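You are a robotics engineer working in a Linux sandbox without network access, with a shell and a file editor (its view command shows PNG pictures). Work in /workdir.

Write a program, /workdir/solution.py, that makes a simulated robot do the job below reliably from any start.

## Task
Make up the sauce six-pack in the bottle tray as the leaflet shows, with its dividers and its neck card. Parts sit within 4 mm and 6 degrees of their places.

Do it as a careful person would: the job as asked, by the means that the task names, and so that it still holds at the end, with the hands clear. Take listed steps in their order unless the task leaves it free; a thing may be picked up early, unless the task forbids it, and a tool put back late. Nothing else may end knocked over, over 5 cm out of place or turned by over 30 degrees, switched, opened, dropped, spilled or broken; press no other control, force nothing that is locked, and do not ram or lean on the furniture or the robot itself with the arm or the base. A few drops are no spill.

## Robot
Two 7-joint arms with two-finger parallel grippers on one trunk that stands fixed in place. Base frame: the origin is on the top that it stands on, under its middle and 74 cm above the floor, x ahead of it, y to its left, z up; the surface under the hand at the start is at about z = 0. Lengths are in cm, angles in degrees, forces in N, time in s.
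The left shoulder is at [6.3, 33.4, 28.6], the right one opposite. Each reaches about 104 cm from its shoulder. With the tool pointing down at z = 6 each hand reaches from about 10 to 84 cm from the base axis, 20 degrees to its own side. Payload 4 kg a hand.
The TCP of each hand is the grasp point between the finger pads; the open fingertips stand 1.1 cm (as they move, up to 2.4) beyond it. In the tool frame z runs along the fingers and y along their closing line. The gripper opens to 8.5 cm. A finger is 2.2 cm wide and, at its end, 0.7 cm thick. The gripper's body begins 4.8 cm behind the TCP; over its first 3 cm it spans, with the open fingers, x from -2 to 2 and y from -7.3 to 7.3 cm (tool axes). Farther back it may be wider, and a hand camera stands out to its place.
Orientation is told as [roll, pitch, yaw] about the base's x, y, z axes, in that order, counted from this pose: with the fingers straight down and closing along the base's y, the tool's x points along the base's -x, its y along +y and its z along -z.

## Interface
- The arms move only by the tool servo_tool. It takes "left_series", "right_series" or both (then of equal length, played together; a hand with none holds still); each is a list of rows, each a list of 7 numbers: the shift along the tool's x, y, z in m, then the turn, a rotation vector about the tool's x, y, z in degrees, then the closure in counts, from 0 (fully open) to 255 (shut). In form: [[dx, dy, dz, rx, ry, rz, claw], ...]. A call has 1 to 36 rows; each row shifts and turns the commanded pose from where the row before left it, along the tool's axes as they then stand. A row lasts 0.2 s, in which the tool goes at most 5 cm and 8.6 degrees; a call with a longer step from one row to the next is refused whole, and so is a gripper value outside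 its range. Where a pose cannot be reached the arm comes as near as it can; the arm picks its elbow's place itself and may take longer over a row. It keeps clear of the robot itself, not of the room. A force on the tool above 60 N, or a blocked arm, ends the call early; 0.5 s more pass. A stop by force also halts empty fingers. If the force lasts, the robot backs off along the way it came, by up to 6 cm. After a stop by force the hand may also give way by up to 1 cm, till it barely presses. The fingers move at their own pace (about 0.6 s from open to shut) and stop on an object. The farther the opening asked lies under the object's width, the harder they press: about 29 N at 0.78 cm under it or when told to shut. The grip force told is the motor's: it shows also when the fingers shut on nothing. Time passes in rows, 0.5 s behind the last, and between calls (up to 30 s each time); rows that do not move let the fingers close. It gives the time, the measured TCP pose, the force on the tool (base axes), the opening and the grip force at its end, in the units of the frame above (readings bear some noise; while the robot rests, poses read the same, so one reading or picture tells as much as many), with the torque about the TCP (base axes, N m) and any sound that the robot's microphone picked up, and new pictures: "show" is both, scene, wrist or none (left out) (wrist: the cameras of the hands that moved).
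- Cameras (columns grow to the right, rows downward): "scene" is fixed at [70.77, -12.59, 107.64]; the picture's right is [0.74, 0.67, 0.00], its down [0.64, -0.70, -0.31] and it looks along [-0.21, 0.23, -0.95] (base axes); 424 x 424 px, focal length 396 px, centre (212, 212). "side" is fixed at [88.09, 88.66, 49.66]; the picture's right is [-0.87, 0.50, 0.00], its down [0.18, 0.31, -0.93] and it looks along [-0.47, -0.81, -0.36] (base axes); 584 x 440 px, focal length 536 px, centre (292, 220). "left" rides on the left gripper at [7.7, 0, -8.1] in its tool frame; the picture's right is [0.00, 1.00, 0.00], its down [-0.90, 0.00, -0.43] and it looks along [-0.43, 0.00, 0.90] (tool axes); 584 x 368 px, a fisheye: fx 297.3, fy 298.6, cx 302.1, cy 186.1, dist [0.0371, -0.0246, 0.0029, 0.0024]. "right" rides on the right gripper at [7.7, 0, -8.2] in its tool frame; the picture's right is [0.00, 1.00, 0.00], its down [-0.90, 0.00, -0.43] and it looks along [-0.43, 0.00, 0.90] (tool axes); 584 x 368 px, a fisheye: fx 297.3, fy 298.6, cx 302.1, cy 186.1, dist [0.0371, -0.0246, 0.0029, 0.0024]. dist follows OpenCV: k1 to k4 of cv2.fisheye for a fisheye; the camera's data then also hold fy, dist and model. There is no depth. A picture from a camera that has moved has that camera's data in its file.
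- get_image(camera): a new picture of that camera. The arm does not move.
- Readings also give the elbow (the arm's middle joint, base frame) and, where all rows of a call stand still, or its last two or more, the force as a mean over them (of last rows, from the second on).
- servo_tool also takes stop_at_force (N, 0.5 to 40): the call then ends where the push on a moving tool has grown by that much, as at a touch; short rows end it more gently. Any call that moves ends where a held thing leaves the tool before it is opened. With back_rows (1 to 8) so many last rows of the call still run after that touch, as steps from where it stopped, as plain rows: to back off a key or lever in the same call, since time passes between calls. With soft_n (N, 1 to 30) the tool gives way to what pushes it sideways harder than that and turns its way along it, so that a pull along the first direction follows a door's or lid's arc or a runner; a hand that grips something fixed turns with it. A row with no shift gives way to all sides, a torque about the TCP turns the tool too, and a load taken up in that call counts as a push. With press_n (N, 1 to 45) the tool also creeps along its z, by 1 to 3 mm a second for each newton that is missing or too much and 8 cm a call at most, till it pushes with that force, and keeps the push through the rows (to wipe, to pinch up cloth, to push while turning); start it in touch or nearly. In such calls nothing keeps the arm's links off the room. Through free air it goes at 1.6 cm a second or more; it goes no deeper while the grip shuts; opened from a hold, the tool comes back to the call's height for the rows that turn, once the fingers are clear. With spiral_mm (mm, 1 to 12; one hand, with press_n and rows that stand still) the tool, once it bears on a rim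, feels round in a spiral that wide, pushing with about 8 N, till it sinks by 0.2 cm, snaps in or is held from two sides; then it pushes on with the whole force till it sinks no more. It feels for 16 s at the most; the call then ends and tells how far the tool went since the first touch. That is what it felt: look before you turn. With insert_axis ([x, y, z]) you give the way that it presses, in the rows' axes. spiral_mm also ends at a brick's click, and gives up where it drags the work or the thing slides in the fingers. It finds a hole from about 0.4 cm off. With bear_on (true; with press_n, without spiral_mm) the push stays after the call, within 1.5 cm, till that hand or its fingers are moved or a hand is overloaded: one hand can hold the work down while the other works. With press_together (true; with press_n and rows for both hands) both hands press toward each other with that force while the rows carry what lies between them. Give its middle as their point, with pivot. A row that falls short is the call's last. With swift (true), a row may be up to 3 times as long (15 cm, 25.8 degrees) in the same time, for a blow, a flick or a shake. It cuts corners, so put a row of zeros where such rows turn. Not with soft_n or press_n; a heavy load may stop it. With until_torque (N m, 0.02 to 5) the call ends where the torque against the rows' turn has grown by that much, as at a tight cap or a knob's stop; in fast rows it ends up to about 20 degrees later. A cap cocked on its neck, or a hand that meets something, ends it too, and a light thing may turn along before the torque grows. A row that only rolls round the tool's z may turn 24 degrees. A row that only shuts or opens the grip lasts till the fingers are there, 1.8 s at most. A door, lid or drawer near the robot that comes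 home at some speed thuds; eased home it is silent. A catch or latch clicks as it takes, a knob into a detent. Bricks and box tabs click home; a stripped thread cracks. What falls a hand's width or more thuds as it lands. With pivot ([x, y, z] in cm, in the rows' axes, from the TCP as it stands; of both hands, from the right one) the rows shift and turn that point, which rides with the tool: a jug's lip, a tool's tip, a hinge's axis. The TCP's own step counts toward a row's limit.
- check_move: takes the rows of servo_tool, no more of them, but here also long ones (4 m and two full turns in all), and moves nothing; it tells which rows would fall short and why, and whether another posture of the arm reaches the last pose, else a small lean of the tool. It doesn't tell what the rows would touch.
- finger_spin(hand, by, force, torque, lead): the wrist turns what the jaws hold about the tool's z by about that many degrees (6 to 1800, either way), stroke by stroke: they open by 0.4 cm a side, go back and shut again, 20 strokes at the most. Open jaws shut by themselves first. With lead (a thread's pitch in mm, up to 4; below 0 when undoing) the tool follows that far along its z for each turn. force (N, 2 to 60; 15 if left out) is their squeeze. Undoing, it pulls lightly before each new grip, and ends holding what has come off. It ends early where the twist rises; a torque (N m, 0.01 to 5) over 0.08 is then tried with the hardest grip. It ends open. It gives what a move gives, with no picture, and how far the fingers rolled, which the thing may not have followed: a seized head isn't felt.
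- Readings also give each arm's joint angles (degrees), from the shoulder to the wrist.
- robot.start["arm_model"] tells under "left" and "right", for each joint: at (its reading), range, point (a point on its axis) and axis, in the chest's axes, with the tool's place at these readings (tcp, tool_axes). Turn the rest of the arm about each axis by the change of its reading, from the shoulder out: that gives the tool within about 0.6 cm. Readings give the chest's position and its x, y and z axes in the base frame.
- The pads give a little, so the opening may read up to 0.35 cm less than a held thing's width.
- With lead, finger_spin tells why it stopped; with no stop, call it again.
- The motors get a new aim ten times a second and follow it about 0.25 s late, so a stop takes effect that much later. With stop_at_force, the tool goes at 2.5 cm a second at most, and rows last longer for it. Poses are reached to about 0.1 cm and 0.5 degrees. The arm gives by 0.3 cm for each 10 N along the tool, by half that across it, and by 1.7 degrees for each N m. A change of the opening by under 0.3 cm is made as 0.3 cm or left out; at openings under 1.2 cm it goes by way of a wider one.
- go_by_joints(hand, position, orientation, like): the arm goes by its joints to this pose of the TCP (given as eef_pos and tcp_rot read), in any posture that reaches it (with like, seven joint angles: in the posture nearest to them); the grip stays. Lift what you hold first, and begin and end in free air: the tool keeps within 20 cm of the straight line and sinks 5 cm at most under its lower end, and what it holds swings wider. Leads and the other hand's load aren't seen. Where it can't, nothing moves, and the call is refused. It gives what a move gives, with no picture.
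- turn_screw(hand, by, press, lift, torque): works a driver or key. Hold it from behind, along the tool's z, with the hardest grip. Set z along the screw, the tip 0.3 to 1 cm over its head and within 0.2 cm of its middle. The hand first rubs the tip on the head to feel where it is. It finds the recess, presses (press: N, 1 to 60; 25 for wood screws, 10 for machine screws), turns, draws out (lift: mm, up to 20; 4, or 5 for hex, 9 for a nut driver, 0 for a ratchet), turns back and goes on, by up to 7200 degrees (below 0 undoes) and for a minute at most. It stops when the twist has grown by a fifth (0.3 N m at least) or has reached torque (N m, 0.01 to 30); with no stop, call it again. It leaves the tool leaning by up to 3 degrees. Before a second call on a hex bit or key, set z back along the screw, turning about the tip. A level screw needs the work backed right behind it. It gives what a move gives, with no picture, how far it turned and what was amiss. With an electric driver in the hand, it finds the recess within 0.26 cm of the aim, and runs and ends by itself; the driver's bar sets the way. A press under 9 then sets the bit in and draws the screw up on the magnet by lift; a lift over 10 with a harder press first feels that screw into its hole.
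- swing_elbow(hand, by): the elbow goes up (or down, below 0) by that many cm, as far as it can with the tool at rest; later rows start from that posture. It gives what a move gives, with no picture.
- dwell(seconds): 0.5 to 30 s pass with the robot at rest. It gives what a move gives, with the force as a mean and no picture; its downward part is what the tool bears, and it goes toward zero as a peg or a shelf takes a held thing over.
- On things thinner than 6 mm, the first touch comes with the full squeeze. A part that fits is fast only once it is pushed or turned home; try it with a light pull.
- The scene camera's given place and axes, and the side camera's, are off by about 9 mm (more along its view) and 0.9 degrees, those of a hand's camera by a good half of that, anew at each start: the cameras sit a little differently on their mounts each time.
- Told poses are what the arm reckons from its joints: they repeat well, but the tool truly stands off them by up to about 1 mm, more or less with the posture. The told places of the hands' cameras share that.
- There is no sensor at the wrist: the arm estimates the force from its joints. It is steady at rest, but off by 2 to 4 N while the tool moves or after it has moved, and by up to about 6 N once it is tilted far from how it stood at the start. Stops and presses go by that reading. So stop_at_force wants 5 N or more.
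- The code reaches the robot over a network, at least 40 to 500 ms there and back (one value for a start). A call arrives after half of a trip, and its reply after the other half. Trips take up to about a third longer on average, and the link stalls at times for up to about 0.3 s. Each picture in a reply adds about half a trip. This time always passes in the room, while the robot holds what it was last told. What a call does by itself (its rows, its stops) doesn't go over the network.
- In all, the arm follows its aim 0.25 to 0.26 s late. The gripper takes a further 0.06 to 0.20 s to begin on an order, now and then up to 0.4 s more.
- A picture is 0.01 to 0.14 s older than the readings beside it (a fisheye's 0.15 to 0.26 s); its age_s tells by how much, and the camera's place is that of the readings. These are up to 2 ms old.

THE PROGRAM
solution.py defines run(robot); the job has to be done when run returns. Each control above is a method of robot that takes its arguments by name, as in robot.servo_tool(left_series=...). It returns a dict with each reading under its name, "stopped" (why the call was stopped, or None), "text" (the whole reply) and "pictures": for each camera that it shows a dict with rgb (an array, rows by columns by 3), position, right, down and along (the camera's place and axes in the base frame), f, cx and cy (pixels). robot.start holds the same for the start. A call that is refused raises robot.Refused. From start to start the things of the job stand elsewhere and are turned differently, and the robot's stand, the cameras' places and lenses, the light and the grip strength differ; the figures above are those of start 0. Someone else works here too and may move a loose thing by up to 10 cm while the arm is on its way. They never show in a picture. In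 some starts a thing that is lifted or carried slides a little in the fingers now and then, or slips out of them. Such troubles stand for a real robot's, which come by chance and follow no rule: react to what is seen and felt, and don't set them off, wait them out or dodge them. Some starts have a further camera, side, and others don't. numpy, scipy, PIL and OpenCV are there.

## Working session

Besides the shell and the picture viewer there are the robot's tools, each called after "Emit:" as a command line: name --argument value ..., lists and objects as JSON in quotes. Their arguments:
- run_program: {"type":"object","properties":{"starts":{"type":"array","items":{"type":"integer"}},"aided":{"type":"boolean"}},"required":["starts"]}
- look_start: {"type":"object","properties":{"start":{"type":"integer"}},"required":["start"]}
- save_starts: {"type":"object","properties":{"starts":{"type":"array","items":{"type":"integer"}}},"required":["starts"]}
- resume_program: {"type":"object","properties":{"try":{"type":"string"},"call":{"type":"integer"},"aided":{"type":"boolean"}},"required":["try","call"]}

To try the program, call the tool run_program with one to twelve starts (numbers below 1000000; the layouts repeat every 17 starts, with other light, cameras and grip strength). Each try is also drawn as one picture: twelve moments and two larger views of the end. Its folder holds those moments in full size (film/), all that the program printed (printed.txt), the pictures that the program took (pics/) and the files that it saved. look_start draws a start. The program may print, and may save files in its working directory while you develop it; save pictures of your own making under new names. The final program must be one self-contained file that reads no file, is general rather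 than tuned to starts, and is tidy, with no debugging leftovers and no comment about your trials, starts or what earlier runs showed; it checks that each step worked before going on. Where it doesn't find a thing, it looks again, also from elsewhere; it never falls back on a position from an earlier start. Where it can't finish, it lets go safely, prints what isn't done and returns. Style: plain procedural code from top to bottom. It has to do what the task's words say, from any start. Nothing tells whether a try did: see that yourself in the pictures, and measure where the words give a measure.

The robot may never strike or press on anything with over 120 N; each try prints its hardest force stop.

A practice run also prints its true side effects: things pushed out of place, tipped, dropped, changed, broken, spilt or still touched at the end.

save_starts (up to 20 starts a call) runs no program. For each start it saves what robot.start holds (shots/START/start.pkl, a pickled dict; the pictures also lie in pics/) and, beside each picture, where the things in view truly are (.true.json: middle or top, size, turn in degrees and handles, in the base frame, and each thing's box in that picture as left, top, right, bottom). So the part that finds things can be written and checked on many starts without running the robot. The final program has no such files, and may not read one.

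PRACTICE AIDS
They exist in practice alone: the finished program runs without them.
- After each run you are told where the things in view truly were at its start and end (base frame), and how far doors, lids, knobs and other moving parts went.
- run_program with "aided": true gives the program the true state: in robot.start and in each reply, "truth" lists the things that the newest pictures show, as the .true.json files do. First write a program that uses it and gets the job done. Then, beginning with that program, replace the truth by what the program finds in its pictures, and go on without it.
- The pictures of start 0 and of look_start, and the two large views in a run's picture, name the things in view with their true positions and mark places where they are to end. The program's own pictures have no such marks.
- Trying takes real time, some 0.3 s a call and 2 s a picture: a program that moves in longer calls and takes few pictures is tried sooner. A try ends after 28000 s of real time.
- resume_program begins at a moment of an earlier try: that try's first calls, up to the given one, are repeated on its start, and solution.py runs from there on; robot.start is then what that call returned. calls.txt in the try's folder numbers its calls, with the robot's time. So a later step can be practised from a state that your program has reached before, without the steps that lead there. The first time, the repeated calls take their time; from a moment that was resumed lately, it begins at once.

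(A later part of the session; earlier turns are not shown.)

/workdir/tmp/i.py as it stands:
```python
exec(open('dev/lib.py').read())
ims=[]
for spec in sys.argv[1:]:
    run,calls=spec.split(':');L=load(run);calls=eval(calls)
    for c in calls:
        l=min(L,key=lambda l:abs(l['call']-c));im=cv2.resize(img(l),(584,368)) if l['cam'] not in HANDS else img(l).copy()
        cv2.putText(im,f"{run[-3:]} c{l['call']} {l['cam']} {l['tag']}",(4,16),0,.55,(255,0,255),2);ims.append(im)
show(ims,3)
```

Emit:
run_program --starts '[400,401,402,403,404,405,406,407,408,409,410,411]'

```text
start 400: the program ran to its end; ended at 524 s after 254 calls; force stops 0; side effects: none; picture: runs/022_start400/film.png
truly, at the start (base frame, cm): long divider middle [55.9, 43.1, 3.5], turned -135.0 degrees; short divider middle [50.2, 48.8, 3.5], turned -135.0 degrees; short divider middle [53.0, 46.0, 3.5], turned -135.0 degrees; red sauce bottle middle [3.9, 21.4, 6.5], turned -69.0 degrees; red sauce bottle middle [43.3, 29.2, 6.5], turned -117.0 degrees; green sauce bottle middle [27.5, 18.2, 6.5], turned 56.0 degrees; green sauce bottle middle [17.4, 18.9, 6.5], turned -143.0 degrees; yellow sauce bottle middle [13.4, 0.2, 6.5], turned 88.0 degrees; yellow sauce bottle middle [3.7, 9.3, 6.5], turned 41.0 degrees; neck card middle [22.8, 44.5, 3.2], turned -118.0 degrees; six-pack leaflet middle [49.0, 7.8, 13.3], turned -136.0 degrees; bottle tray middle [31.8, 31.8, 2.6], turned -135.0 degrees
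truly, at the end (base frame, cm): long divider middle [31.7, 31.7, 3.2], turned -135.0 degrees; short divider middle [29.9, 29.8, 3.2], turned 136.0 degrees; short divider middle [33.6, 33.6, 3.2], turned 135.0 degrees; red sauce bottle middle [30.0, 26.3, 6.7], turned -80.0 degrees; red sauce bottle middle [33.7, 37.5, 6.7], turned -98.0 degrees; green sauce bottle middle [30.0, 33.7, 6.7], turned 73.0 degrees; green sauce bottle middle [33.6, 30.0, 6.7], turned -124.0 degrees; yellow sauce bottle middle [26.1, 30.0, 6.7], turned -160.0 degrees; yellow sauce bottle middle [37.5, 33.7, 6.7], turned 179.0 degrees; neck card middle [31.8, 31.9, 12.5], turned -135.0 degrees
The six-pack is made up.
t 523.9 calls 254 cpu 30 MB 256

start 401: the program ran to its end; ended at 538 s after 261 calls; force stops 0; side effects: none; picture: runs/022_start401/film.png
truly, at the start (base frame, cm): long divider middle [29.0, 50.0, 3.5], turned -90.0 degrees; short divider middle [21.0, 50.0, 3.5], turned -90.0 degrees; short divider middle [25.0, 50.0, 3.5], turned -90.0 degrees; red sauce bottle middle [4.7, 14.9, 6.5], turned 84.0 degrees; red sauce bottle middle [24.3, -9.4, 6.5], turned 41.0 degrees; green sauce bottle middle [8.7, 3.1, 6.5], turned 164.0 degrees; green sauce bottle middle [26.3, 7.2, 6.5], turned 10.0 degrees; yellow sauce bottle middle [33.1, 31.3, 6.5], turned -19.0 degrees; yellow sauce bottle middle [45.0, 0.8, 6.5], turned -14.0 degrees; neck card middle [7.8, 47.2, 3.2], turned 175.0 degrees; six-pack leaflet middle [49.4, 35.9, 13.3], turned -87.0 degrees; bottle tray middle [20.0, 25.0, 2.6], turned -90.0 degrees
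truly, at the end (base frame, cm): long divider middle [20.1, 25.0, 3.2], turned 90.0 degrees; short divider middle [20.1, 27.6, 3.2], turned -180.0 degrees; short divider middle [20.1, 22.3, 3.2], turned 180.0 degrees; red sauce bottle middle [17.3, 30.3, 6.7], turned 56.0 degrees; red sauce bottle middle [22.7, 19.7, 6.7], turned 71.0 degrees; green sauce bottle middle [22.7, 25.1, 6.7], turned 131.0 degrees; green sauce bottle middle [17.3, 25.0, 6.7], turned 70.0 degrees; yellow sauce bottle middle [22.7, 30.4, 6.7], turned -17.0 degrees; yellow sauce bottle middle [17.3, 19.7, 6.7], turned 42.0 degrees; neck card middle [20.0, 25.0, 12.5], turned 90.0 degrees
The six-pack is made up.
t 537.9 calls 261 cpu 30 MB 254

start 402: the program ran to its end; ended at 575 s after 306 calls; force stops 0; side effects: none; picture: runs/022_start402/film.png
truly, at the start (base frame, cm): long divider middle [14.9, 13.4, 3.5], turned 45.0 degrees; short divider middle [20.5, 7.8, 3.5], turned 45.0 degrees; short divider middle [17.7, 10.6, 3.5], turned 45.0 degrees; red sauce bottle middle [51.7, 30.9, 6.5], turned 114.0 degrees; red sauce bottle middle [55.8, 42.4, 6.5], turned -168.0 degrees; green sauce bottle middle [63.6, 57.8, 6.5], turned 117.0 degrees; green sauce bottle middle [44.0, 15.4, 6.5], turned -177.0 degrees; yellow sauce bottle middle [39.3, 44.3, 6.5], turned 11.0 degrees; yellow sauce bottle middle [69.6, 31.2, 6.5], turned 105.0 degrees; neck card middle [37.3, 2.5, 3.2], turned 143.0 degrees; six-pack leaflet middle [26.3, 53.3, 13.3], turned 44.0 degrees; bottle tray middle [38.9, 24.7, 2.6], turned 45.0 degrees
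truly, at the end (base frame, cm): long divider middle [38.8, 24.8, 3.2], turned 45.0 degrees; short divider middle [40.7, 26.6, 3.2], turned -45.0 degrees; short divider middle [36.9, 22.9, 3.2], turned -45.0 degrees; red sauce bottle middle [40.7, 30.4, 6.7], turned 137.0 degrees; red sauce bottle middle [37.0, 19.1, 6.7], turned 174.0 degrees; green sauce bottle middle [40.7, 22.8, 6.7], turned 135.0 degrees; green sauce bottle middle [37.0, 26.6, 6.7], turned -163.0 degrees; yellow sauce bottle middle [33.3, 22.9, 6.7], turned -4.0 degrees; yellow sauce bottle middle [44.6, 26.7, 6.7], turned 148.0 degrees; neck card middle [38.8, 24.8, 12.5], turned -135.0 degrees
Trouble: the yellow bottle is not in the hand.
Trouble: the neck card is not in the hand.
The six-pack is made up.
t 575.4 calls 306 cpu 35 MB 255

start 403: the program ran to its end; ended at 561 s after 265 calls; force stops 0; side effects: none; picture: runs/022_start403/film.png
truly, at the start (base frame, cm): long divider middle [29.0, 50.0, 3.5], turned -90.0 degrees; short divider middle [21.0, 50.0, 3.5], turned -90.0 degrees; short divider middle [25.0, 50.0, 3.5], turned -90.0 degrees; red sauce bottle middle [21.9, -15.3, 6.5], turned -149.0 degrees; red sauce bottle middle [12.8, 4.2, 6.5], turned 54.0 degrees; green sauce bottle middle [41.8, -14.2, 6.5], turned -142.0 degrees; green sauce bottle middle [7.5, 13.3, 6.5], turned 108.0 degrees; yellow sauce bottle middle [2.6, -20.7, 6.5], turned -178.0 degrees; yellow sauce bottle middle [28.5, -6.2, 6.5], turned 97.0 degrees; neck card middle [9.0, 62.4, 3.2], turned 61.0 degrees; six-pack leaflet middle [51.5, 24.5, 13.3], turned -106.0 degrees; bottle tray middle [20.0, 25.0, 2.6], turned -90.0 degrees
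truly, at the end (base frame, cm): long divider middle [19.8, 25.1, 3.2], turned 90.0 degrees; short divider middle [19.8, 27.8, 3.2], turned -180.0 degrees; short divider middle [19.8, 22.4, 3.2], turned -180.0 degrees; red sauce bottle middle [22.6, 19.7, 6.7], turned -118.0 degrees; red sauce bottle middle [17.3, 30.4, 6.7], turned 21.0 degrees; green sauce bottle middle [22.6, 25.1, 6.7], turned -141.0 degrees; green sauce bottle middle [17.2, 25.0, 6.7], turned 105.0 degrees; yellow sauce bottle middle [22.6, 30.4, 6.7], turned 36.0 degrees; yellow sauce bottle middle [17.3, 19.7, 6.7], turned 156.0 degrees; neck card middle [20.0, 25.0, 12.5], turned -90.0 degrees
The six-pack is made up.
t 560.7 calls 265 cpu 30 MB 255

start 404: the program ran to its end; ended at 525 s after 295 calls; force stops 0; side effects: none; picture: runs/022_start404/film.png
truly, at the start (base frame, cm): long divider middle [7.8, -14.8, 3.5], turned 45.0 degrees; short divider middle [13.4, -20.5, 3.5], turned 45.0 degrees; short divider middle [10.6, -17.7, 3.5], turned 45.0 degrees; red sauce bottle middle [44.6, 9.4, 6.5], turned -114.0 degrees; red sauce bottle middle [60.5, 8.0, 6.5], turned 27.0 degrees; green sauce bottle middle [53.7, 2.2, 6.5], turned -159.0 degrees; green sauce bottle middle [40.4, -16.3, 6.5], turned -85.0 degrees; yellow sauce bottle middle [51.1, -11.1, 6.5], turned 1.0 degrees; yellow sauce bottle middle [61.9, 21.4, 6.5], turned -145.0 degrees; neck card middle [27.0, -32.5, 3.2], turned -130.0 degrees; six-pack leaflet middle [19.5, 19.5, 13.3], turned 45.0 degrees; bottle tray middle [31.8, -3.5, 2.6], turned 45.0 degrees
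truly, at the end (base frame, cm): long divider middle [31.8, -3.5, 3.2], turned 45.0 degrees; short divider middle [29.9, -5.4, 3.2], turned -45.0 degrees; short divider middle [33.7, -1.7, 3.2], turned 135.0 degrees; red sauce bottle middle [33.8, 2.1, 6.7], turned -129.0 degrees; red sauce bottle middle [30.0, -9.1, 6.7], turned 9.0 degrees; green sauce bottle middle [30.0, -1.8, 6.7], turned 155.0 degrees; green sauce bottle middle [33.7, -5.4, 6.7], turned -124.0 degrees; yellow sauce bottle middle [26.2, -5.4, 6.7], turned -21.0 degrees; yellow sauce bottle middle [37.6, -1.7, 6.7], turned 168.0 degrees; neck card middle [31.9, -3.6, 12.5], turned -135.0 degrees
Trouble: the yellow bottle is not in the hand.
The six-pack is made up.
t 524.6 calls 295 cpu 36 MB 255

start 405: the program ran to its end; ended at 691 s after 346 calls; force stops 0; side effects: none; picture: runs/022_start405/film.png
truly, at the start (base frame, cm): long divider middle [11.0, 0.0, 3.5], turned 90.0 degrees; short divider middle [19.0, 0.0, 3.5], turned 90.0 degrees; short divider middle [15.0, 0.0, 3.5], turned 90.0 degrees; red sauce bottle middle [18.6, 41.1, 6.5], turned -23.0 degrees; red sauce bottle middle [9.8, 20.6, 6.5], turned -121.0 degrees; green sauce bottle middle [-5.2, 56.7, 6.5], turned 102.0 degrees; green sauce bottle middle [34.7, 27.3, 6.5], turned -62.0 degrees; yellow sauce bottle middle [5.0, 53.8, 6.5], turned 81.0 degrees; yellow sauce bottle middle [16.0, 67.7, 6.5], turned -120.0 degrees; neck card middle [30.4, 2.8, 3.2], turned -14.0 degrees; bottle tray middle [20.0, 25.0, 2.6], turned 90.0 degrees
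truly, at the end (base frame, cm): long divider middle [20.0, 25.0, 3.2], turned 90.0 degrees; short divider middle [19.9, 22.4, 3.2], turned 180.0 degrees; short divider middle [19.9, 27.7, 3.2], turned 0.0 degrees; red sauce bottle middle [22.7, 19.7, 6.7], turned -19.0 degrees; red sauce bottle middle [17.4, 30.4, 6.7], turned -113.0 degrees; green sauce bottle middle [22.6, 25.1, 6.7], turned 25.0 degrees; green sauce bottle middle [17.4, 25.0, 6.7], turned -32.0 degrees; yellow sauce bottle middle [22.7, 30.5, 6.7], turned 58.0 degrees; yellow sauce bottle middle [17.3, 19.8, 6.7], turned -173.0 degrees; neck card middle [20.1, 25.1, 12.5], turned 90.0 degrees
Trouble: the short divider is not in the hand.
Trouble: the left arm did not arrive (stopped (left hand): the held thing left the tool; the commanded pose is now the measured one).
The six-pack is made up.
t 690.9 calls 346 cpu 38 MB 253

start 406: the program ran to its end; ended at 533 s after 297 calls; force stops 0; side effects: none; picture: runs/022_start406/film.png
truly, at the start (base frame, cm): long divider middle [29.0, 50.0, 3.5], turned -90.0 degrees; short divider middle [21.0, 50.0, 3.5], turned -90.0 degrees; short divider middle [25.0, 50.0, 3.5], turned -90.0 degrees; red sauce bottle middle [17.3, -1.0, 6.5], turned 74.0 degrees; red sauce bottle middle [20.3, 8.8, 6.5], turned -90.0 degrees; green sauce bottle middle [27.3, 7.3, 6.5], turned 88.0 degrees; green sauce bottle middle [8.8, 14.3, 6.5], turned 78.0 degrees; yellow sauce bottle middle [35.1, 0.0, 6.5], turned -32.0 degrees; yellow sauce bottle middle [20.4, -9.9, 6.5], turned 20.0 degrees; neck card middle [8.7, 47.9, 3.2], turned 96.0 degrees; six-pack leaflet middle [46.9, 32.8, 13.3], turned -94.0 degrees; bottle tray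 middle [20.0, 25.0, 2.6], turned -90.0 degrees
truly, at the end (base frame, cm): long divider middle [19.8, 25.1, 3.2], turned 90.0 degrees; short divider middle [19.8, 27.8, 3.2], turned -180.0 degrees; short divider middle [19.8, 22.4, 3.2], turned -180.0 degrees; red sauce bottle middle [22.6, 19.7, 6.7], turned 41.0 degrees; red sauce bottle middle [17.4, 30.3, 6.7], turned -120.0 degrees; green sauce bottle middle [17.3, 25.1, 6.7], turned 56.0 degrees; green sauce bottle middle [22.6, 25.0, 6.7], turned 130.0 degrees; yellow sauce bottle middle [17.3, 19.7, 6.7], turned -2.0 degrees; yellow sauce bottle middle [22.7, 30.4, 6.7], turned -5.0 degrees; neck card middle [20.0, 25.0, 12.5], turned -90.0 degrees
The six-pack is made up.
t 533.4 calls 297 cpu 31 MB 257

start 407: the program ran to its end; ended at 520 s after 240 calls; force stops 0; side effects: none; picture: runs/022_start407/film.png
truly, at the start (base frame, cm): long divider middle [29.0, 50.0, 3.5], turned -90.0 degrees; short divider middle [21.0, 50.0, 3.5], turned -90.0 degrees; short divider middle [25.0, 50.0, 3.5], turned -90.0 degrees; red sauce bottle middle [34.5, 2.0, 6.5], turned -74.0 degrees; red sauce bottle middle [16.3, 7.9, 6.5], turned -44.0 degrees; green sauce bottle middle [21.3, -14.9, 6.5], turned 36.0 degrees; green sauce bottle middle [27.0, 2.0, 6.5], turned 104.0 degrees; yellow sauce bottle middle [31.6, 20.7, 6.5], turned -118.0 degrees; yellow sauce bottle middle [22.0, -6.3, 6.5], turned -95.0 degrees; neck card middle [9.6, 49.7, 3.2], turned -77.0 degrees; six-pack leaflet middle [49.1, 30.9, 13.3], turned -84.0 degrees; bottle tray middle [20.0, 25.0, 2.6], turned -90.0 degrees
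truly, at the end (base frame, cm): long divider middle [20.0, 24.9, 3.2], turned 90.0 degrees; short divider middle [20.0, 27.5, 3.2], turned -180.0 degrees; short divider middle [20.1, 22.3, 3.2], turned 180.0 degrees; red sauce bottle middle [17.3, 30.3, 6.7], turned -69.0 degrees; red sauce bottle middle [22.7, 19.7, 6.7], turned -48.0 degrees; green sauce bottle middle [22.6, 25.0, 6.7], turned 36.0 degrees; green sauce bottle middle [17.4, 25.0, 6.7], turned 74.0 degrees; yellow sauce bottle middle [17.3, 19.7, 6.7], turned -114.0 degrees; yellow sauce bottle middle [22.7, 30.3, 6.7], turned -3.0 degrees; neck card middle [19.9, 25.0, 12.5], turned 90.0 degrees
The six-pack is made up.
t 519.8 calls 240 cpu 33 MB 257

start 408: the program ran to its end; ended at 432 s after 251 calls; force stops 0; side effects: none; picture: runs/022_start408/film.png
truly, at the start (base frame, cm): long divider middle [31.0, -20.0, 3.5], turned 90.0 degrees; short divider middle [39.0, -20.0, 3.5], turned 90.0 degrees; short divider middle [35.0, -20.0, 3.5], turned 90.0 degrees; red sauce bottle middle [41.4, 20.9, 6.5], turned -20.0 degrees; red sauce bottle middle [58.2, 26.0, 6.5], turned -12.0 degrees; green sauce bottle middle [26.8, 43.4, 6.5], turned -167.0 degrees; green sauce bottle middle [33.3, 29.6, 6.5], turned 26.0 degrees; yellow sauce bottle middle [56.0, -2.1, 6.5], turned 148.0 degrees; yellow sauce bottle middle [48.3, 37.5, 6.5], turned -34.0 degrees; neck card middle [52.5, -20.0, 3.2], turned -161.0 degrees; six-pack leaflet middle [18.2, 1.0, 13.3], turned 92.0 degrees; bottle tray middle [40.0, 5.0, 2.6], turned 90.0 degrees
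truly, at the end (base frame, cm): long divider middle [40.2, 5.0, 3.2], turned 90.0 degrees; short divider middle [40.1, 2.3, 3.2], turned -180.0 degrees; short divider middle [40.2, 7.6, 3.2], turned -180.0 degrees; red sauce bottle middle [37.4, 10.4, 6.7], turned -24.0 degrees; red sauce bottle middle [42.7, -0.3, 6.7], turned -14.0 degrees; green sauce bottle middle [42.7, 5.0, 6.7], turned 79.0 degrees; green sauce bottle middle [37.4, 5.1, 6.7], turned -34.0 degrees; yellow sauce bottle middle [37.4, -0.3, 6.7], turned 149.0 degrees; yellow sauce bottle middle [42.7, 10.4, 6.7], turned -65.0 degrees; neck card middle [40.0, 5.0, 12.5], turned -90.0 degrees
The six-pack is made up.
t 431.6 calls 251 cpu 28 MB 254

start 409: the program ran to its end; ended at 2377 s after 1354 calls; force stops 0; side effects: none; picture: runs/022_start409/film.png
truly, at the start (base frame, cm): long divider middle [21.9, -0.7, 3.5], turned 45.0 degrees; short divider middle [27.6, -6.4, 3.5], turned 45.0 degrees; short divider middle [24.7, -3.5, 3.5], turned 45.0 degrees; red sauce bottle middle [63.6, 48.1, 6.5], turned -82.0 degrees; red sauce bottle middle [52.7, 1.5, 6.5], turned -107.0 degrees; green sauce bottle middle [53.1, 29.5, 6.5], turned 155.0 degrees; green sauce bottle middle [62.0, 18.8, 6.5], turned -171.0 degrees; yellow sauce bottle middle [69.4, 9.1, 6.5], turned -23.0 degrees; yellow sauce bottle middle [71.3, 21.3, 6.5], turned -3.0 degrees; neck card middle [34.5, -15.8, 3.2], turned 132.0 degrees; six-pack leaflet middle [23.0, 24.2, 13.3], turned 41.0 degrees; bottle tray middle [46.0, 10.6, 2.6], turned 45.0 degrees
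truly, at the end (base frame, cm): long divider middle [59.3, -0.2, 3.2], turned -38.0 degrees; short divider middle [49.5, 10.7, 0.5], turned 46.0 degrees; short divider middle [57.3, 1.5, 3.2], turned -127.0 degrees; red sauce bottle middle [44.2, 5.4, 6.6], turned -97.0 degrees; red sauce bottle middle [47.6, 16.5, 6.5], turned -32.0 degrees; green sauce bottle middle [43.9, 12.8, 6.5], turned 147.0 degrees; green sauce bottle middle [48.0, 9.2, 7.0], turned 93.0 degrees; yellow sauce bottle middle [52.0, 12.6, 7.4], turned 10.0 degrees; yellow sauce bottle middle [40.4, 8.9, 6.5], turned -18.0 degrees; neck card middle [45.8, 10.6, 12.8], turned -136.0 degrees
Trouble: the short divider is not in the hand.
Trouble: the short divider does not go down into its place.
Trouble: the short divider does not go down into its place.
Trouble: the short divider does not go down into its place.
Trouble: the green bottle does not go down into its place.
Trouble: the green bottle does not go down into its place.
Trouble: the left arm did not arrive (stopped (left hand): the held thing left the tool; the commanded pose is now the measured one).
Trouble: the green bottle does not go down into its place.
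Trouble: the green bottle does not go down into its place.
Trouble: the green bottle does not go down into its place.
Trouble: the green bottle does not go down into its place.
Trouble: the green bottle does not go down into its place.
Trouble: the green bottle does not go down into its place.
Trouble: the left arm did not arrive (stopped (left hand): the held thing left the tool; the commanded pose is now the measured one).
Trouble: the yellow bottle is not in the hand.
Trouble: the yellow bottle is not in the hand.
The six-pack is made up.
t 2376.5 calls 1354 cpu 189 MB 255

start 410: the program ran to its end; ended at 522 s after 281 calls; force stops 0; side effects: none; picture: runs/022_start410/film.png
truly, at the start (base frame, cm): long divider middle [29.0, 50.0, 3.5], turned -90.0 degrees; short divider middle [21.0, 50.0, 3.5], turned -90.0 degrees; short divider middle [25.0, 50.0, 3.5], turned -90.0 degrees; red sauce bottle middle [10.3, 20.7, 6.5], turned -161.0 degrees; red sauce bottle middle [11.2, 13.1, 6.5], turned -94.0 degrees; green sauce bottle middle [4.2, -16.7, 6.5], turned -152.0 degrees; green sauce bottle middle [25.0, -6.8, 6.5], turned 123.0 degrees; yellow sauce bottle middle [35.9, 27.1, 6.5], turned 62.0 degrees; yellow sauce bottle middle [29.4, 9.4, 6.5], turned 43.0 degrees; neck card middle [6.9, 48.5, 3.2], turned -99.0 degrees; six-pack leaflet middle [51.2, 20.9, 13.3], turned -92.0 degrees; bottle tray middle [20.0, 25.0, 2.6], turned -90.0 degrees
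truly, at the end (base frame, cm): long divider middle [19.9, 24.9, 3.2], turned 90.0 degrees; short divider middle [19.9, 27.6, 3.2], turned -180.0 degrees; short divider middle [19.8, 22.3, 3.2], turned 180.0 degrees; red sauce bottle middle [17.4, 30.4, 6.7], turned 168.0 degrees; red sauce bottle middle [22.7, 19.7, 6.7], turned -95.0 degrees; green sauce bottle middle [22.6, 24.9, 6.7], turned 3.0 degrees; green sauce bottle middle [17.5, 25.0, 6.7], turned -149.0 degrees; yellow sauce bottle middle [22.8, 30.3, 6.7], turned 60.0 degrees; yellow sauce bottle middle [17.4, 19.6, 6.7], turned 40.0 degrees; neck card middle [20.0, 25.0, 12.5], turned 90.0 degrees
The six-pack is made up.
t 522.0 calls 281 cpu 27 MB 254

start 411: the program ran to its end; ended at 547 s after 270 calls; force stops 0; side effects: none; picture: runs/022_start411/film.png
truly, at the start (base frame, cm): long divider middle [31.0, -20.0, 3.5], turned 90.0 degrees; short divider middle [39.0, -20.0, 3.5], turned 90.0 degrees; short divider middle [35.0, -20.0, 3.5], turned 90.0 degrees; red sauce bottle middle [44.1, 36.5, 6.5], turned -125.0 degrees; red sauce bottle middle [20.1, 29.4, 6.5], turned 93.0 degrees; green sauce bottle middle [50.7, 46.9, 6.5], turned -145.0 degrees; green sauce bottle middle [50.1, 11.7, 6.5], turned -155.0 degrees; yellow sauce bottle middle [34.9, 45.9, 6.5], turned -117.0 degrees; yellow sauce bottle middle [35.8, 20.9, 6.5], turned 126.0 degrees; neck card middle [49.9, -14.0, 3.2], turned -47.0 degrees; bottle tray middle [40.0, 5.0, 2.6], turned 90.0 degrees; six-pack leaflet middle [17.1, -2.6, 13.3], turned 94.0 degrees
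truly, at the end (base frame, cm): long divider middle [40.0, 5.0, 3.2], turned 90.0 degrees; short divider middle [39.9, 2.4, 3.2], turned -180.0 degrees; short divider middle [40.1, 7.6, 3.2], turned 180.0 degrees; red sauce bottle middle [37.4, 10.4, 6.7], turned -128.0 degrees; red sauce bottle middle [42.7, -0.2, 6.7], turned 6.0 degrees; green sauce bottle middle [42.8, 5.0, 6.7], turned 157.0 degrees; green sauce bottle middle [37.4, 5.0, 6.7], turned -156.0 degrees; yellow sauce bottle middle [42.8, 10.4, 6.7], turned -144.0 degrees; yellow sauce bottle middle [37.3, -0.4, 6.7], turned 129.0 degrees; neck card middle [40.0, 5.1, 12.6], turned -90.0 degrees
The six-pack is made up.
t 547.0 calls 270 cpu 33 MB 255
```

```bash
cd /workdir; grep -v "fitted" runs/022_start409/log.txt | sed -n 14,110p | cut -c1-210
```

```text
      long at [21.96 -0.69  3.5 ] yaw 45.0 lean 0 (8.3s)
[ 106.2 c37] survey -> ('tray at [46.01 10.6   2.6 ] yaw 45.0 lean 0', {'scene': array([ 0.19, -0.28, -0.1 ,  0.77,  0.45, -0.88]), 'right': array([ 0.25,  0.14,  0.36, -0.17,  0.4 , -0.33]), 'left': array([-0.
[ 106.2 c37] plan_step ======== long
[ 106.2 c37] plan_step -> right cost 1.4 grip 0.3,2.6 lean 0 to [46.01 10.6   0.3 ] lean 0 | long at [21.96 -0.69  3.5 ] yaw 45.0 lean 0 (0.4s)
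[ 108.5 c38] set_grip -> ('right', 2.6, 2.65) (0.0s)
[ 120.9 c45] approach -> (True, 'long at [21.94 -0.74  3.5 ] yaw 44.9 lean 0') (0.6s)
[ 126.4 c48] set_grip -> ('right', 0, 0.27) (0.0s)
[ 127.8 c49] take -> 0.27 (0.0s)
[ 130.8 c51] aim_at_tray -> [-0.03 -0.02  0.   -0.    0.   -0.03] (0.0s)
[ 135.7 c53] lower -> (True, array([ 0.02, -0.01, -0.33, -0.1 ,  0.  , -0.11]), [-2.3, -1.8, 6.6]) (0.0s)
[ 137.3 c54] set_grip -> ('right', 1.5, 1.5) (0.0s)
[ 139.9 c57]     evidence [24.3  3.3]
[ 139.9 c57] sits_right -> (True, 25, 'long at [46.01 10.6   3.2 ] yaw 45.0 lean 0') (0.1s)
[ 139.9 c57] plan_step ======== short
[ 139.9 c57] plan_step -> right cost 3.0 grip 0.3,2.6 lean 0 to [44.13  8.72  0.3 ] lean 0 | short at [24.86 -3.63  3.5 ] yaw 44.7 lean 0 (0.5s)
[ 142.0 c58] set_grip -> ('right', 2.6, 2.58) (0.0s)
[ 150.4 c65] approach -> (True, 'short at [24.78 -3.55  3.5 ] yaw 45.0 lean 0') (0.6s)
[ 156.1 c68] set_grip -> ('right', 0, 0.27) (0.0s)
[ 157.5 c69] take -> 0.27 (0.0s)
[ 162.3 c71] aim_at_tray -> [-0.03  0.05 -0.   -0.    0.   -0.09] (0.0s)
[ 167.2 c73] lower -> (True, array([-0.04,  0.  ,  0.02, -0.1 ,  0.1 , -0.04]), [0.2, -0.8, 0.9]) (0.0s)
[ 168.7 c74] set_grip -> ('right', 1.5, 1.5) (0.0s)
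[ 171.6 c77]     evidence [11.1  3.4]
[ 171.6 c77] sits_right -> (True, 31, 'short at [44.13  8.72  3.2 ] yaw 135.0 lean 0') (0.1s)
[ 171.6 c77] plan_step ======== short
[ 171.6 c77] plan_step -> right cost 2.6 grip 0.3,2.6 lean 0 to [47.88 12.47  0.3 ] lean 0 | short at [27.66 -6.5   3.5 ] yaw 44.9 lean 0 (0.3s)
[ 173.6 c78] set_grip -> ('right', 2.6, 2.58) (0.0s)
[ 183.5 c85] approach -> (True, 'short at [27.79 -6.44  3.5 ] yaw 42.9 lean 0') (0.4s)
[ 189.2 c88] set_grip -> ('right', 0, 0.31) (0.0s)
[ 190.8 c89] take -> 0.27 (0.0s)
[ 195.8 c91] aim_at_tray -> [-0.05 -0.04  0.   -0.    0.   -0.07] (0.0s)
[ 197.0 c93]   stopped servo_tool stopped in row 1 (right hand): the force on the tool changed by as much as was asked; the commanded pose now lies on the row's line, as far along as t
[ 199.3 c95]   stopped servo_tool stopped in row 1 (right hand): the held thing left the tool; the commanded pose is now the measured one
[ 203.7 c96] lower TROUBLE the short divider is not in the hand
[ 203.7 c96] PRINT Trouble: the short divider is not in the hand.
[ 203.7 c96] free_hands 
[ 206.5 c98] set_grip -> ('right', 2.6, 2.58) (0.0s)
[ 209.7 c101] find_again short LOST at [47.96 12.58  3.48] yaw 135.0 lean 0
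[ 232.3 c111] locate -> (True, [37, 38, 39, 40, 41, 42]) (1.7s)
[ 232.3 c111] find_again -> short at [48.87 13.21  6.14] yaw -46.3 lean 90 (3.5s)
[ 232.3 c111] plan_step ======== short
[ 232.3 c111] plan_step -> left cost 14.3 grip 0.3,2.6 lean 40 to [47.88 12.47  0.3 ] lean 0 | short at [48.87 13.21  6.14] yaw -46.3 lean 90 (0.9s)
[ 248.1 c115] set_grip -> ('left', 2.6, 2.65) (0.0s)
[ 260.9 c124] approach -> (False, 'short at [47.99 12.9   5.65] yaw -43.0 lean 88') (0.6s)
[ 260.9 c124] plan_step ======== short
[ 260.9 c124] plan_step -> left cost 12.5 grip 0.3,2.6 lean 40 to [47.88 12.47  0.3 ] lean 0 | short at [47.99 12.9   5.65] yaw -43.0 lean 88 (0.8s)
[ 262.6 c125] set_grip -> ('left', 2.6, 2.65) (0.0s)
[ 268.6 c132] approach -> (True, 'short at [48.06 12.94  5.66] yaw -42.2 lean 88') (0.5s)
[ 274.3 c135] set_grip -> ('left', 0, 0.27) (0.0s)
[ 275.7 c136] take -> 0.27 (0.0s)
[ 283.4 c139] aim_at_tray -> [ 0. -0.  0.  0. -0.  0.] (0.0s)
[ 284.7 c141]   stopped servo_tool stopped in row 2 (left hand): the force on the tool changed by as much as was asked; the commanded pose now lies on the row's line, as far along as th
[ 288.1 c144]   stopped servo_tool stopped in row 1 (left hand): the force on the tool changed by as much as was asked; the commanded pose now lies on the row's line, as far along as th
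[ 291.1 c147]   stopped servo_tool stopped in row 1 (left hand): the force on the tool changed by as much as was asked; the commanded pose now lies on the row's line, as far along as th
[ 294.1 c150]   stopped servo_tool stopped in row 1 (left hand): the force on the tool changed by as much as was asked; the commanded pose now lies on the row's line, as far along as th
[ 297.2 c153]   stopped servo_tool stopped in row 1 (left hand): the force on the tool changed by as much as was asked; the commanded pose now lies on the row's line, as far along as th
[ 300.2 c156]   stopped servo_tool stopped in row 1 (left hand): the force on the tool changed by as much as was asked; the commanded pose now lies on the row's line, as far along as th
[ 303.3 c159]   stopped servo_tool stopped in row 1 (left hand): the force on the tool changed by as much as was asked; the commanded pose now lies on the row's line, as far along as th
[ 305.5 c160] lower -> (False, array([ 4.44,  0.11, -4.53, -0.01, -0.6 , -0.11]), [1.5, -0.5, 0.5]) (0.0s)
[ 306.3 c161] PRINT Trouble: the short divider does not go down into its place.
[ 306.3 c161] free_hands 
[ 307.4 c162] put_back 
[ 319.7 c166] lower -> (True, array([-0.01,  0.03,  0.03, -0.04,  0.04, -0.04]), [-0.2, 0.3, 0.2]) (0.0s)
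[ 320.7 c167] set_grip -> ('left', 1.5, 1.5) (0.0s)
[ 323.9 c170] find_again short LOST at [48.06 12.94  5.66] yaw -42.2 lean 88
[ 348.8 c180] locate -> (True, [52, 53, 54, 55, 56, 57]) (1.8s)
[ 348.8 c180] find_again -> short at [48.79 18.87  0.93] yaw 104.6 lean 88 (3.7s)
[ 348.8 c180] plan_step ======== short
[ 348.8 c180] plan_step -> left cost 11.0 grip 5.8,7.2 lean 90 to [30.  0. 13.] lean 45 | short at [48.79 18.87  0.93] yaw 104.6 lean 88 ONWARD right cost 11.0 grip 0.3,2.6 lean 10 to [47.88 12.47  0.3 ] lean 0
[ 354.8 c181] set_grip -> ('left', 7.2, 7.24) (0.0s)
[ 361.7 c188] approach -> (True, 'short at [48.8  18.94  1.17] yaw 105.4 lean 90') (0.6s)
[ 368.1 c191] set_grip -> ('left', 0, 5.81) (0.0s)
[ 369.5 c192] take -> 5.81 (0.0s)
[ 371.4 c194] REFUSED go_by_joints it found no way there; nothing moved
[ 377.9 c197] set_grip -> ('right', 2.6, 2.58) (0.0s)
[ 389.9 c202] set_grip -> ('right', 0, 0.31) (0.0s)
[ 391.1 c203] set_grip -> ('left', 7.2, 7.28) (0.0s)
[ 404.5 c209] take -> 0.27 (0.0s)
[ 410.1 c212] aim_at_tray -> [ 0.  0.  0.  0.  0. -0.] (0.0s)
[ 411.4 c214]   stopped servo_tool stopped in row 2 (right hand): the force on the tool changed by as much as was asked; the commanded pose now lies on the row's line, as far along as t
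[ 415.7 c217]   stopped servo_tool stopped in row 1 (right hand): the force on the tool changed by as much as was asked; the commanded pose now lies on the row's line, as far along as t
[ 418.8 c220]   stopped servo_tool stopped in row 2 (right hand): the force on the tool changed by as much as was asked; the commanded pose now lies on the row's line, as far along as t
[ 422.9 c223]   stopped servo_tool stopped in row 1 (right hand): the force on the tool changed by as much as was asked; the commanded pose now lies on the row's line, as far along as t
[ 426.2 c226]   stopped servo_tool stopped in row 1 (right hand): the force on the tool changed by as much as was asked; the commanded pose now lies on the row's line, as far along as t
[ 429.2 c229]   stopped servo_tool stopped in row 2 (right hand): the force on the tool changed by as much as was asked; the commanded pose now lies on the row's line, as far along as t
[ 432.4 c232]   stopped servo_tool stopped in row 1 (right hand): the force on the tool changed by as much as was asked; the commanded pose now lies on the row's line, as far along as t
[ 434.8 c233] lower -> (False, array([-0.73, -0.15, -5.96,  0.16, -0.1 , -0.23]), [-1.3, 0.5, -0.9]) (0.0s)
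[ 435.6 c234] PRINT Trouble: the short divider does not go down into its place.
[ 435.6 c234] free_hands 
[ 436.8 c235] put_back 
[ 446.6 c239] lower -> (True, array([-0.04,  0.02,  0.02,  0.05, -0.1 , -0.03]), [0.9, -1.6, -0.4]) (0.0s)
[ 447.6 c240] set_grip -> ('right', 1.5, 1.5) (0.0s)
[ 450.4 c243] find_again short LOST at [30.   -2.05 15.05] yaw 0.0 lean 45
[ 476.5 c253] locate -> (True, [63, 64, 65, 66, 67, 68]) (2.1s)
[ 476.5 c253] find_again -> short at [31.74  2.99  0.15] yaw 149.8 lean 90 (4.0s)
[ 476.5 c253] plan_step ======== short
[ 476.5 c253] plan_step -> left cost 12.9 grip 5.8,7.2 lean 90 to [30.  0. 13.] lean 45 | short at [31.74  2.99  0.15] yaw 149.8 lean 90 ONWARD right cost 12.7 grip 0.3,2.6 lean 30 to [47.88 12.47  0.3 ] lean 0
```

View /workdir/runs/022_start409/film.png

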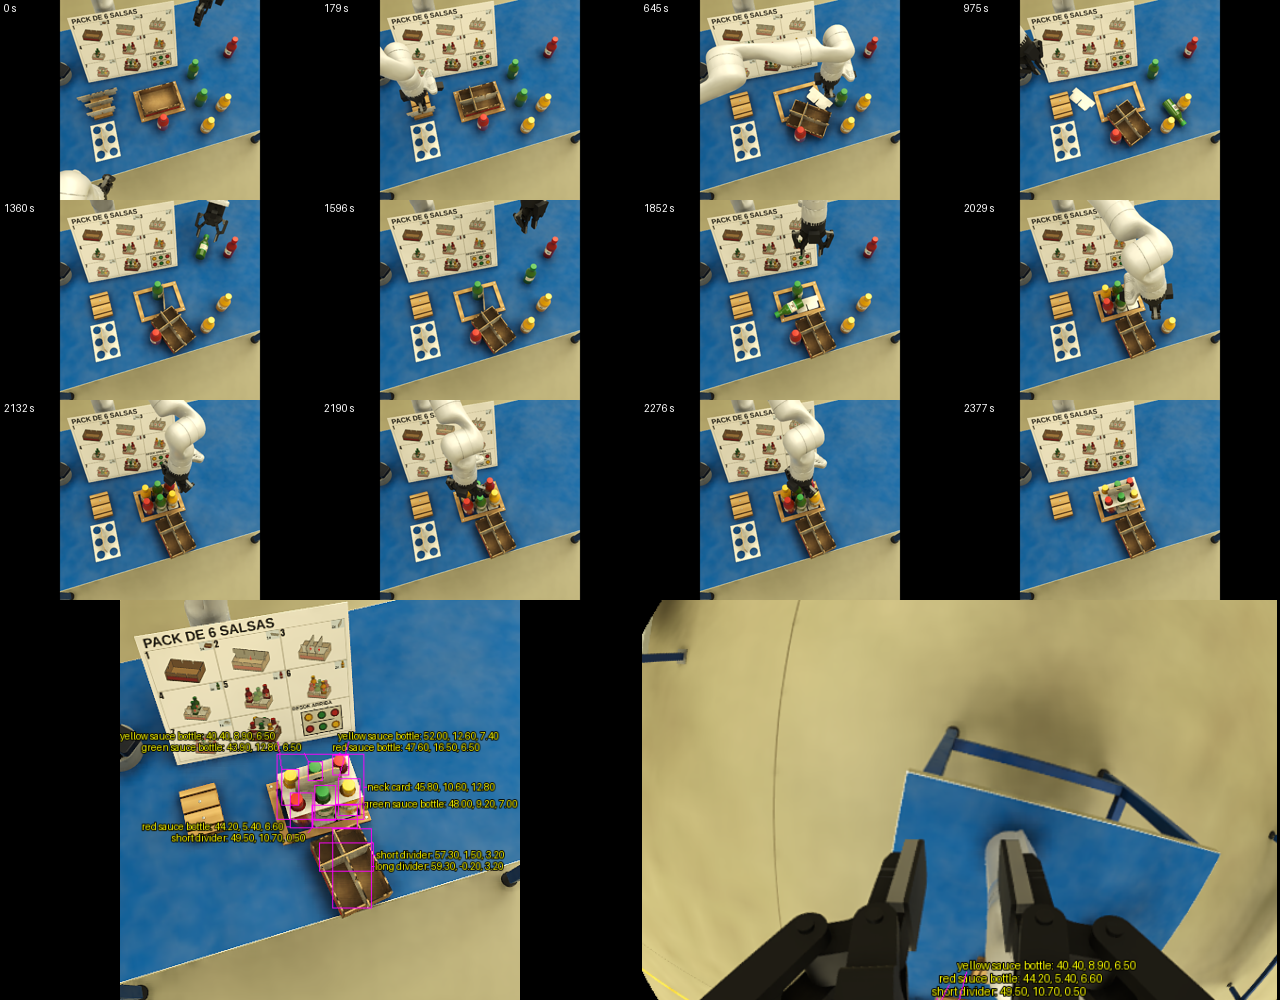

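```bash
cd /workdir; sed -n '/c85\] approach/,/c139\] aim/p' runs/022_start409/log.txt | grep "fitted" | grep -v "card\|green\|red\|yellow\|leaflet" | cut -c1-150 | head -30;  OMP_NUM_THREADS=1 python tmp/i.py '022_start409:[80,84,91,104,106,108,119,127,139]'
```

```text
[ 195.8 c91]     fitted [36] tray at [46.   10.66  2.6 ] yaw 45.0 lean 0 184 0.84
[ 232.3 c111]     fitted [37, 38, 39, 40, 41, 42] short at [47.45 12.    3.2 ] yaw 135.3 lean 0 35 0.09
[ 232.3 c111]     fitted [37, 38, 39, 40, 41, 42] short at [49.16 12.86  2.9 ] yaw -140.5 lean 2 116 0.36
[ 232.3 c111]     fitted [37, 38, 39, 40, 41, 42] short at [47.58 21.43  2.9 ] yaw 102.4 lean 0 21 0.07
[ 232.3 c111]     fitted [37, 38, 39, 40, 41, 42] short at [63.79 -9.5   0.15] yaw 66.5 lean 90 52 0.24
[ 232.3 c111]     fitted [37, 38, 39, 40, 41, 42] short at [72.53 -2.18  0.15] yaw 45.1 lean 90 132 0.59
[ 232.3 c111]     fitted [37, 38, 39, 40, 41, 42] short at [50.96  7.69 29.22] yaw -111.2 lean 102 84 0.31
[ 232.3 c111]     fitted [37, 38, 39, 40, 41, 42] short at [48.87 13.21  6.14] yaw -46.3 lean 90 423 0.81
[ 232.3 c111]     fitted [37, 38, 39, 40, 41, 42] short at [52.11  7.91 28.75] yaw -166.4 lean 99 78 0.29
[ 232.3 c111]     fitted [37, 38, 39, 40, 41, 42] short at [ 64.44 -10.26   0.15] yaw 45.1 lean 90 133 0.62
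[ 232.3 c111]     fitted [37, 38, 39, 40, 41, 42] short at [71.88 -2.84  0.15] yaw 45.0 lean 90 155 0.64
[ 232.3 c111]     fitted [37, 38, 39, 40, 41, 42] short at [51.78  7.52 29.05] yaw -140.1 lean 78 69 0.2
[ 232.3 c111]     fitted [37, 38, 39, 40, 41, 42] short at [49.11 13.01  5.08] yaw -46.0 lean 90 289 0.73
[ 232.3 c111]     fitted [37, 38, 39, 40, 41, 42] short at [51.82  8.37 29.47] yaw -128.9 lean 68 87 0.36
[ 260.9 c124]     fitted [43, 46] short at [47.99 12.9   5.65] yaw -43.0 lean 88 111 0.62
[ 268.6 c132]     fitted [47, 50] short at [48.06 12.94  5.66] yaw -42.2 lean 88 123 0.71
[ 283.4 c139]     fitted [51] tray at [46.08 10.64  2.6 ] yaw 45.0 lean 0 34 0.39
```

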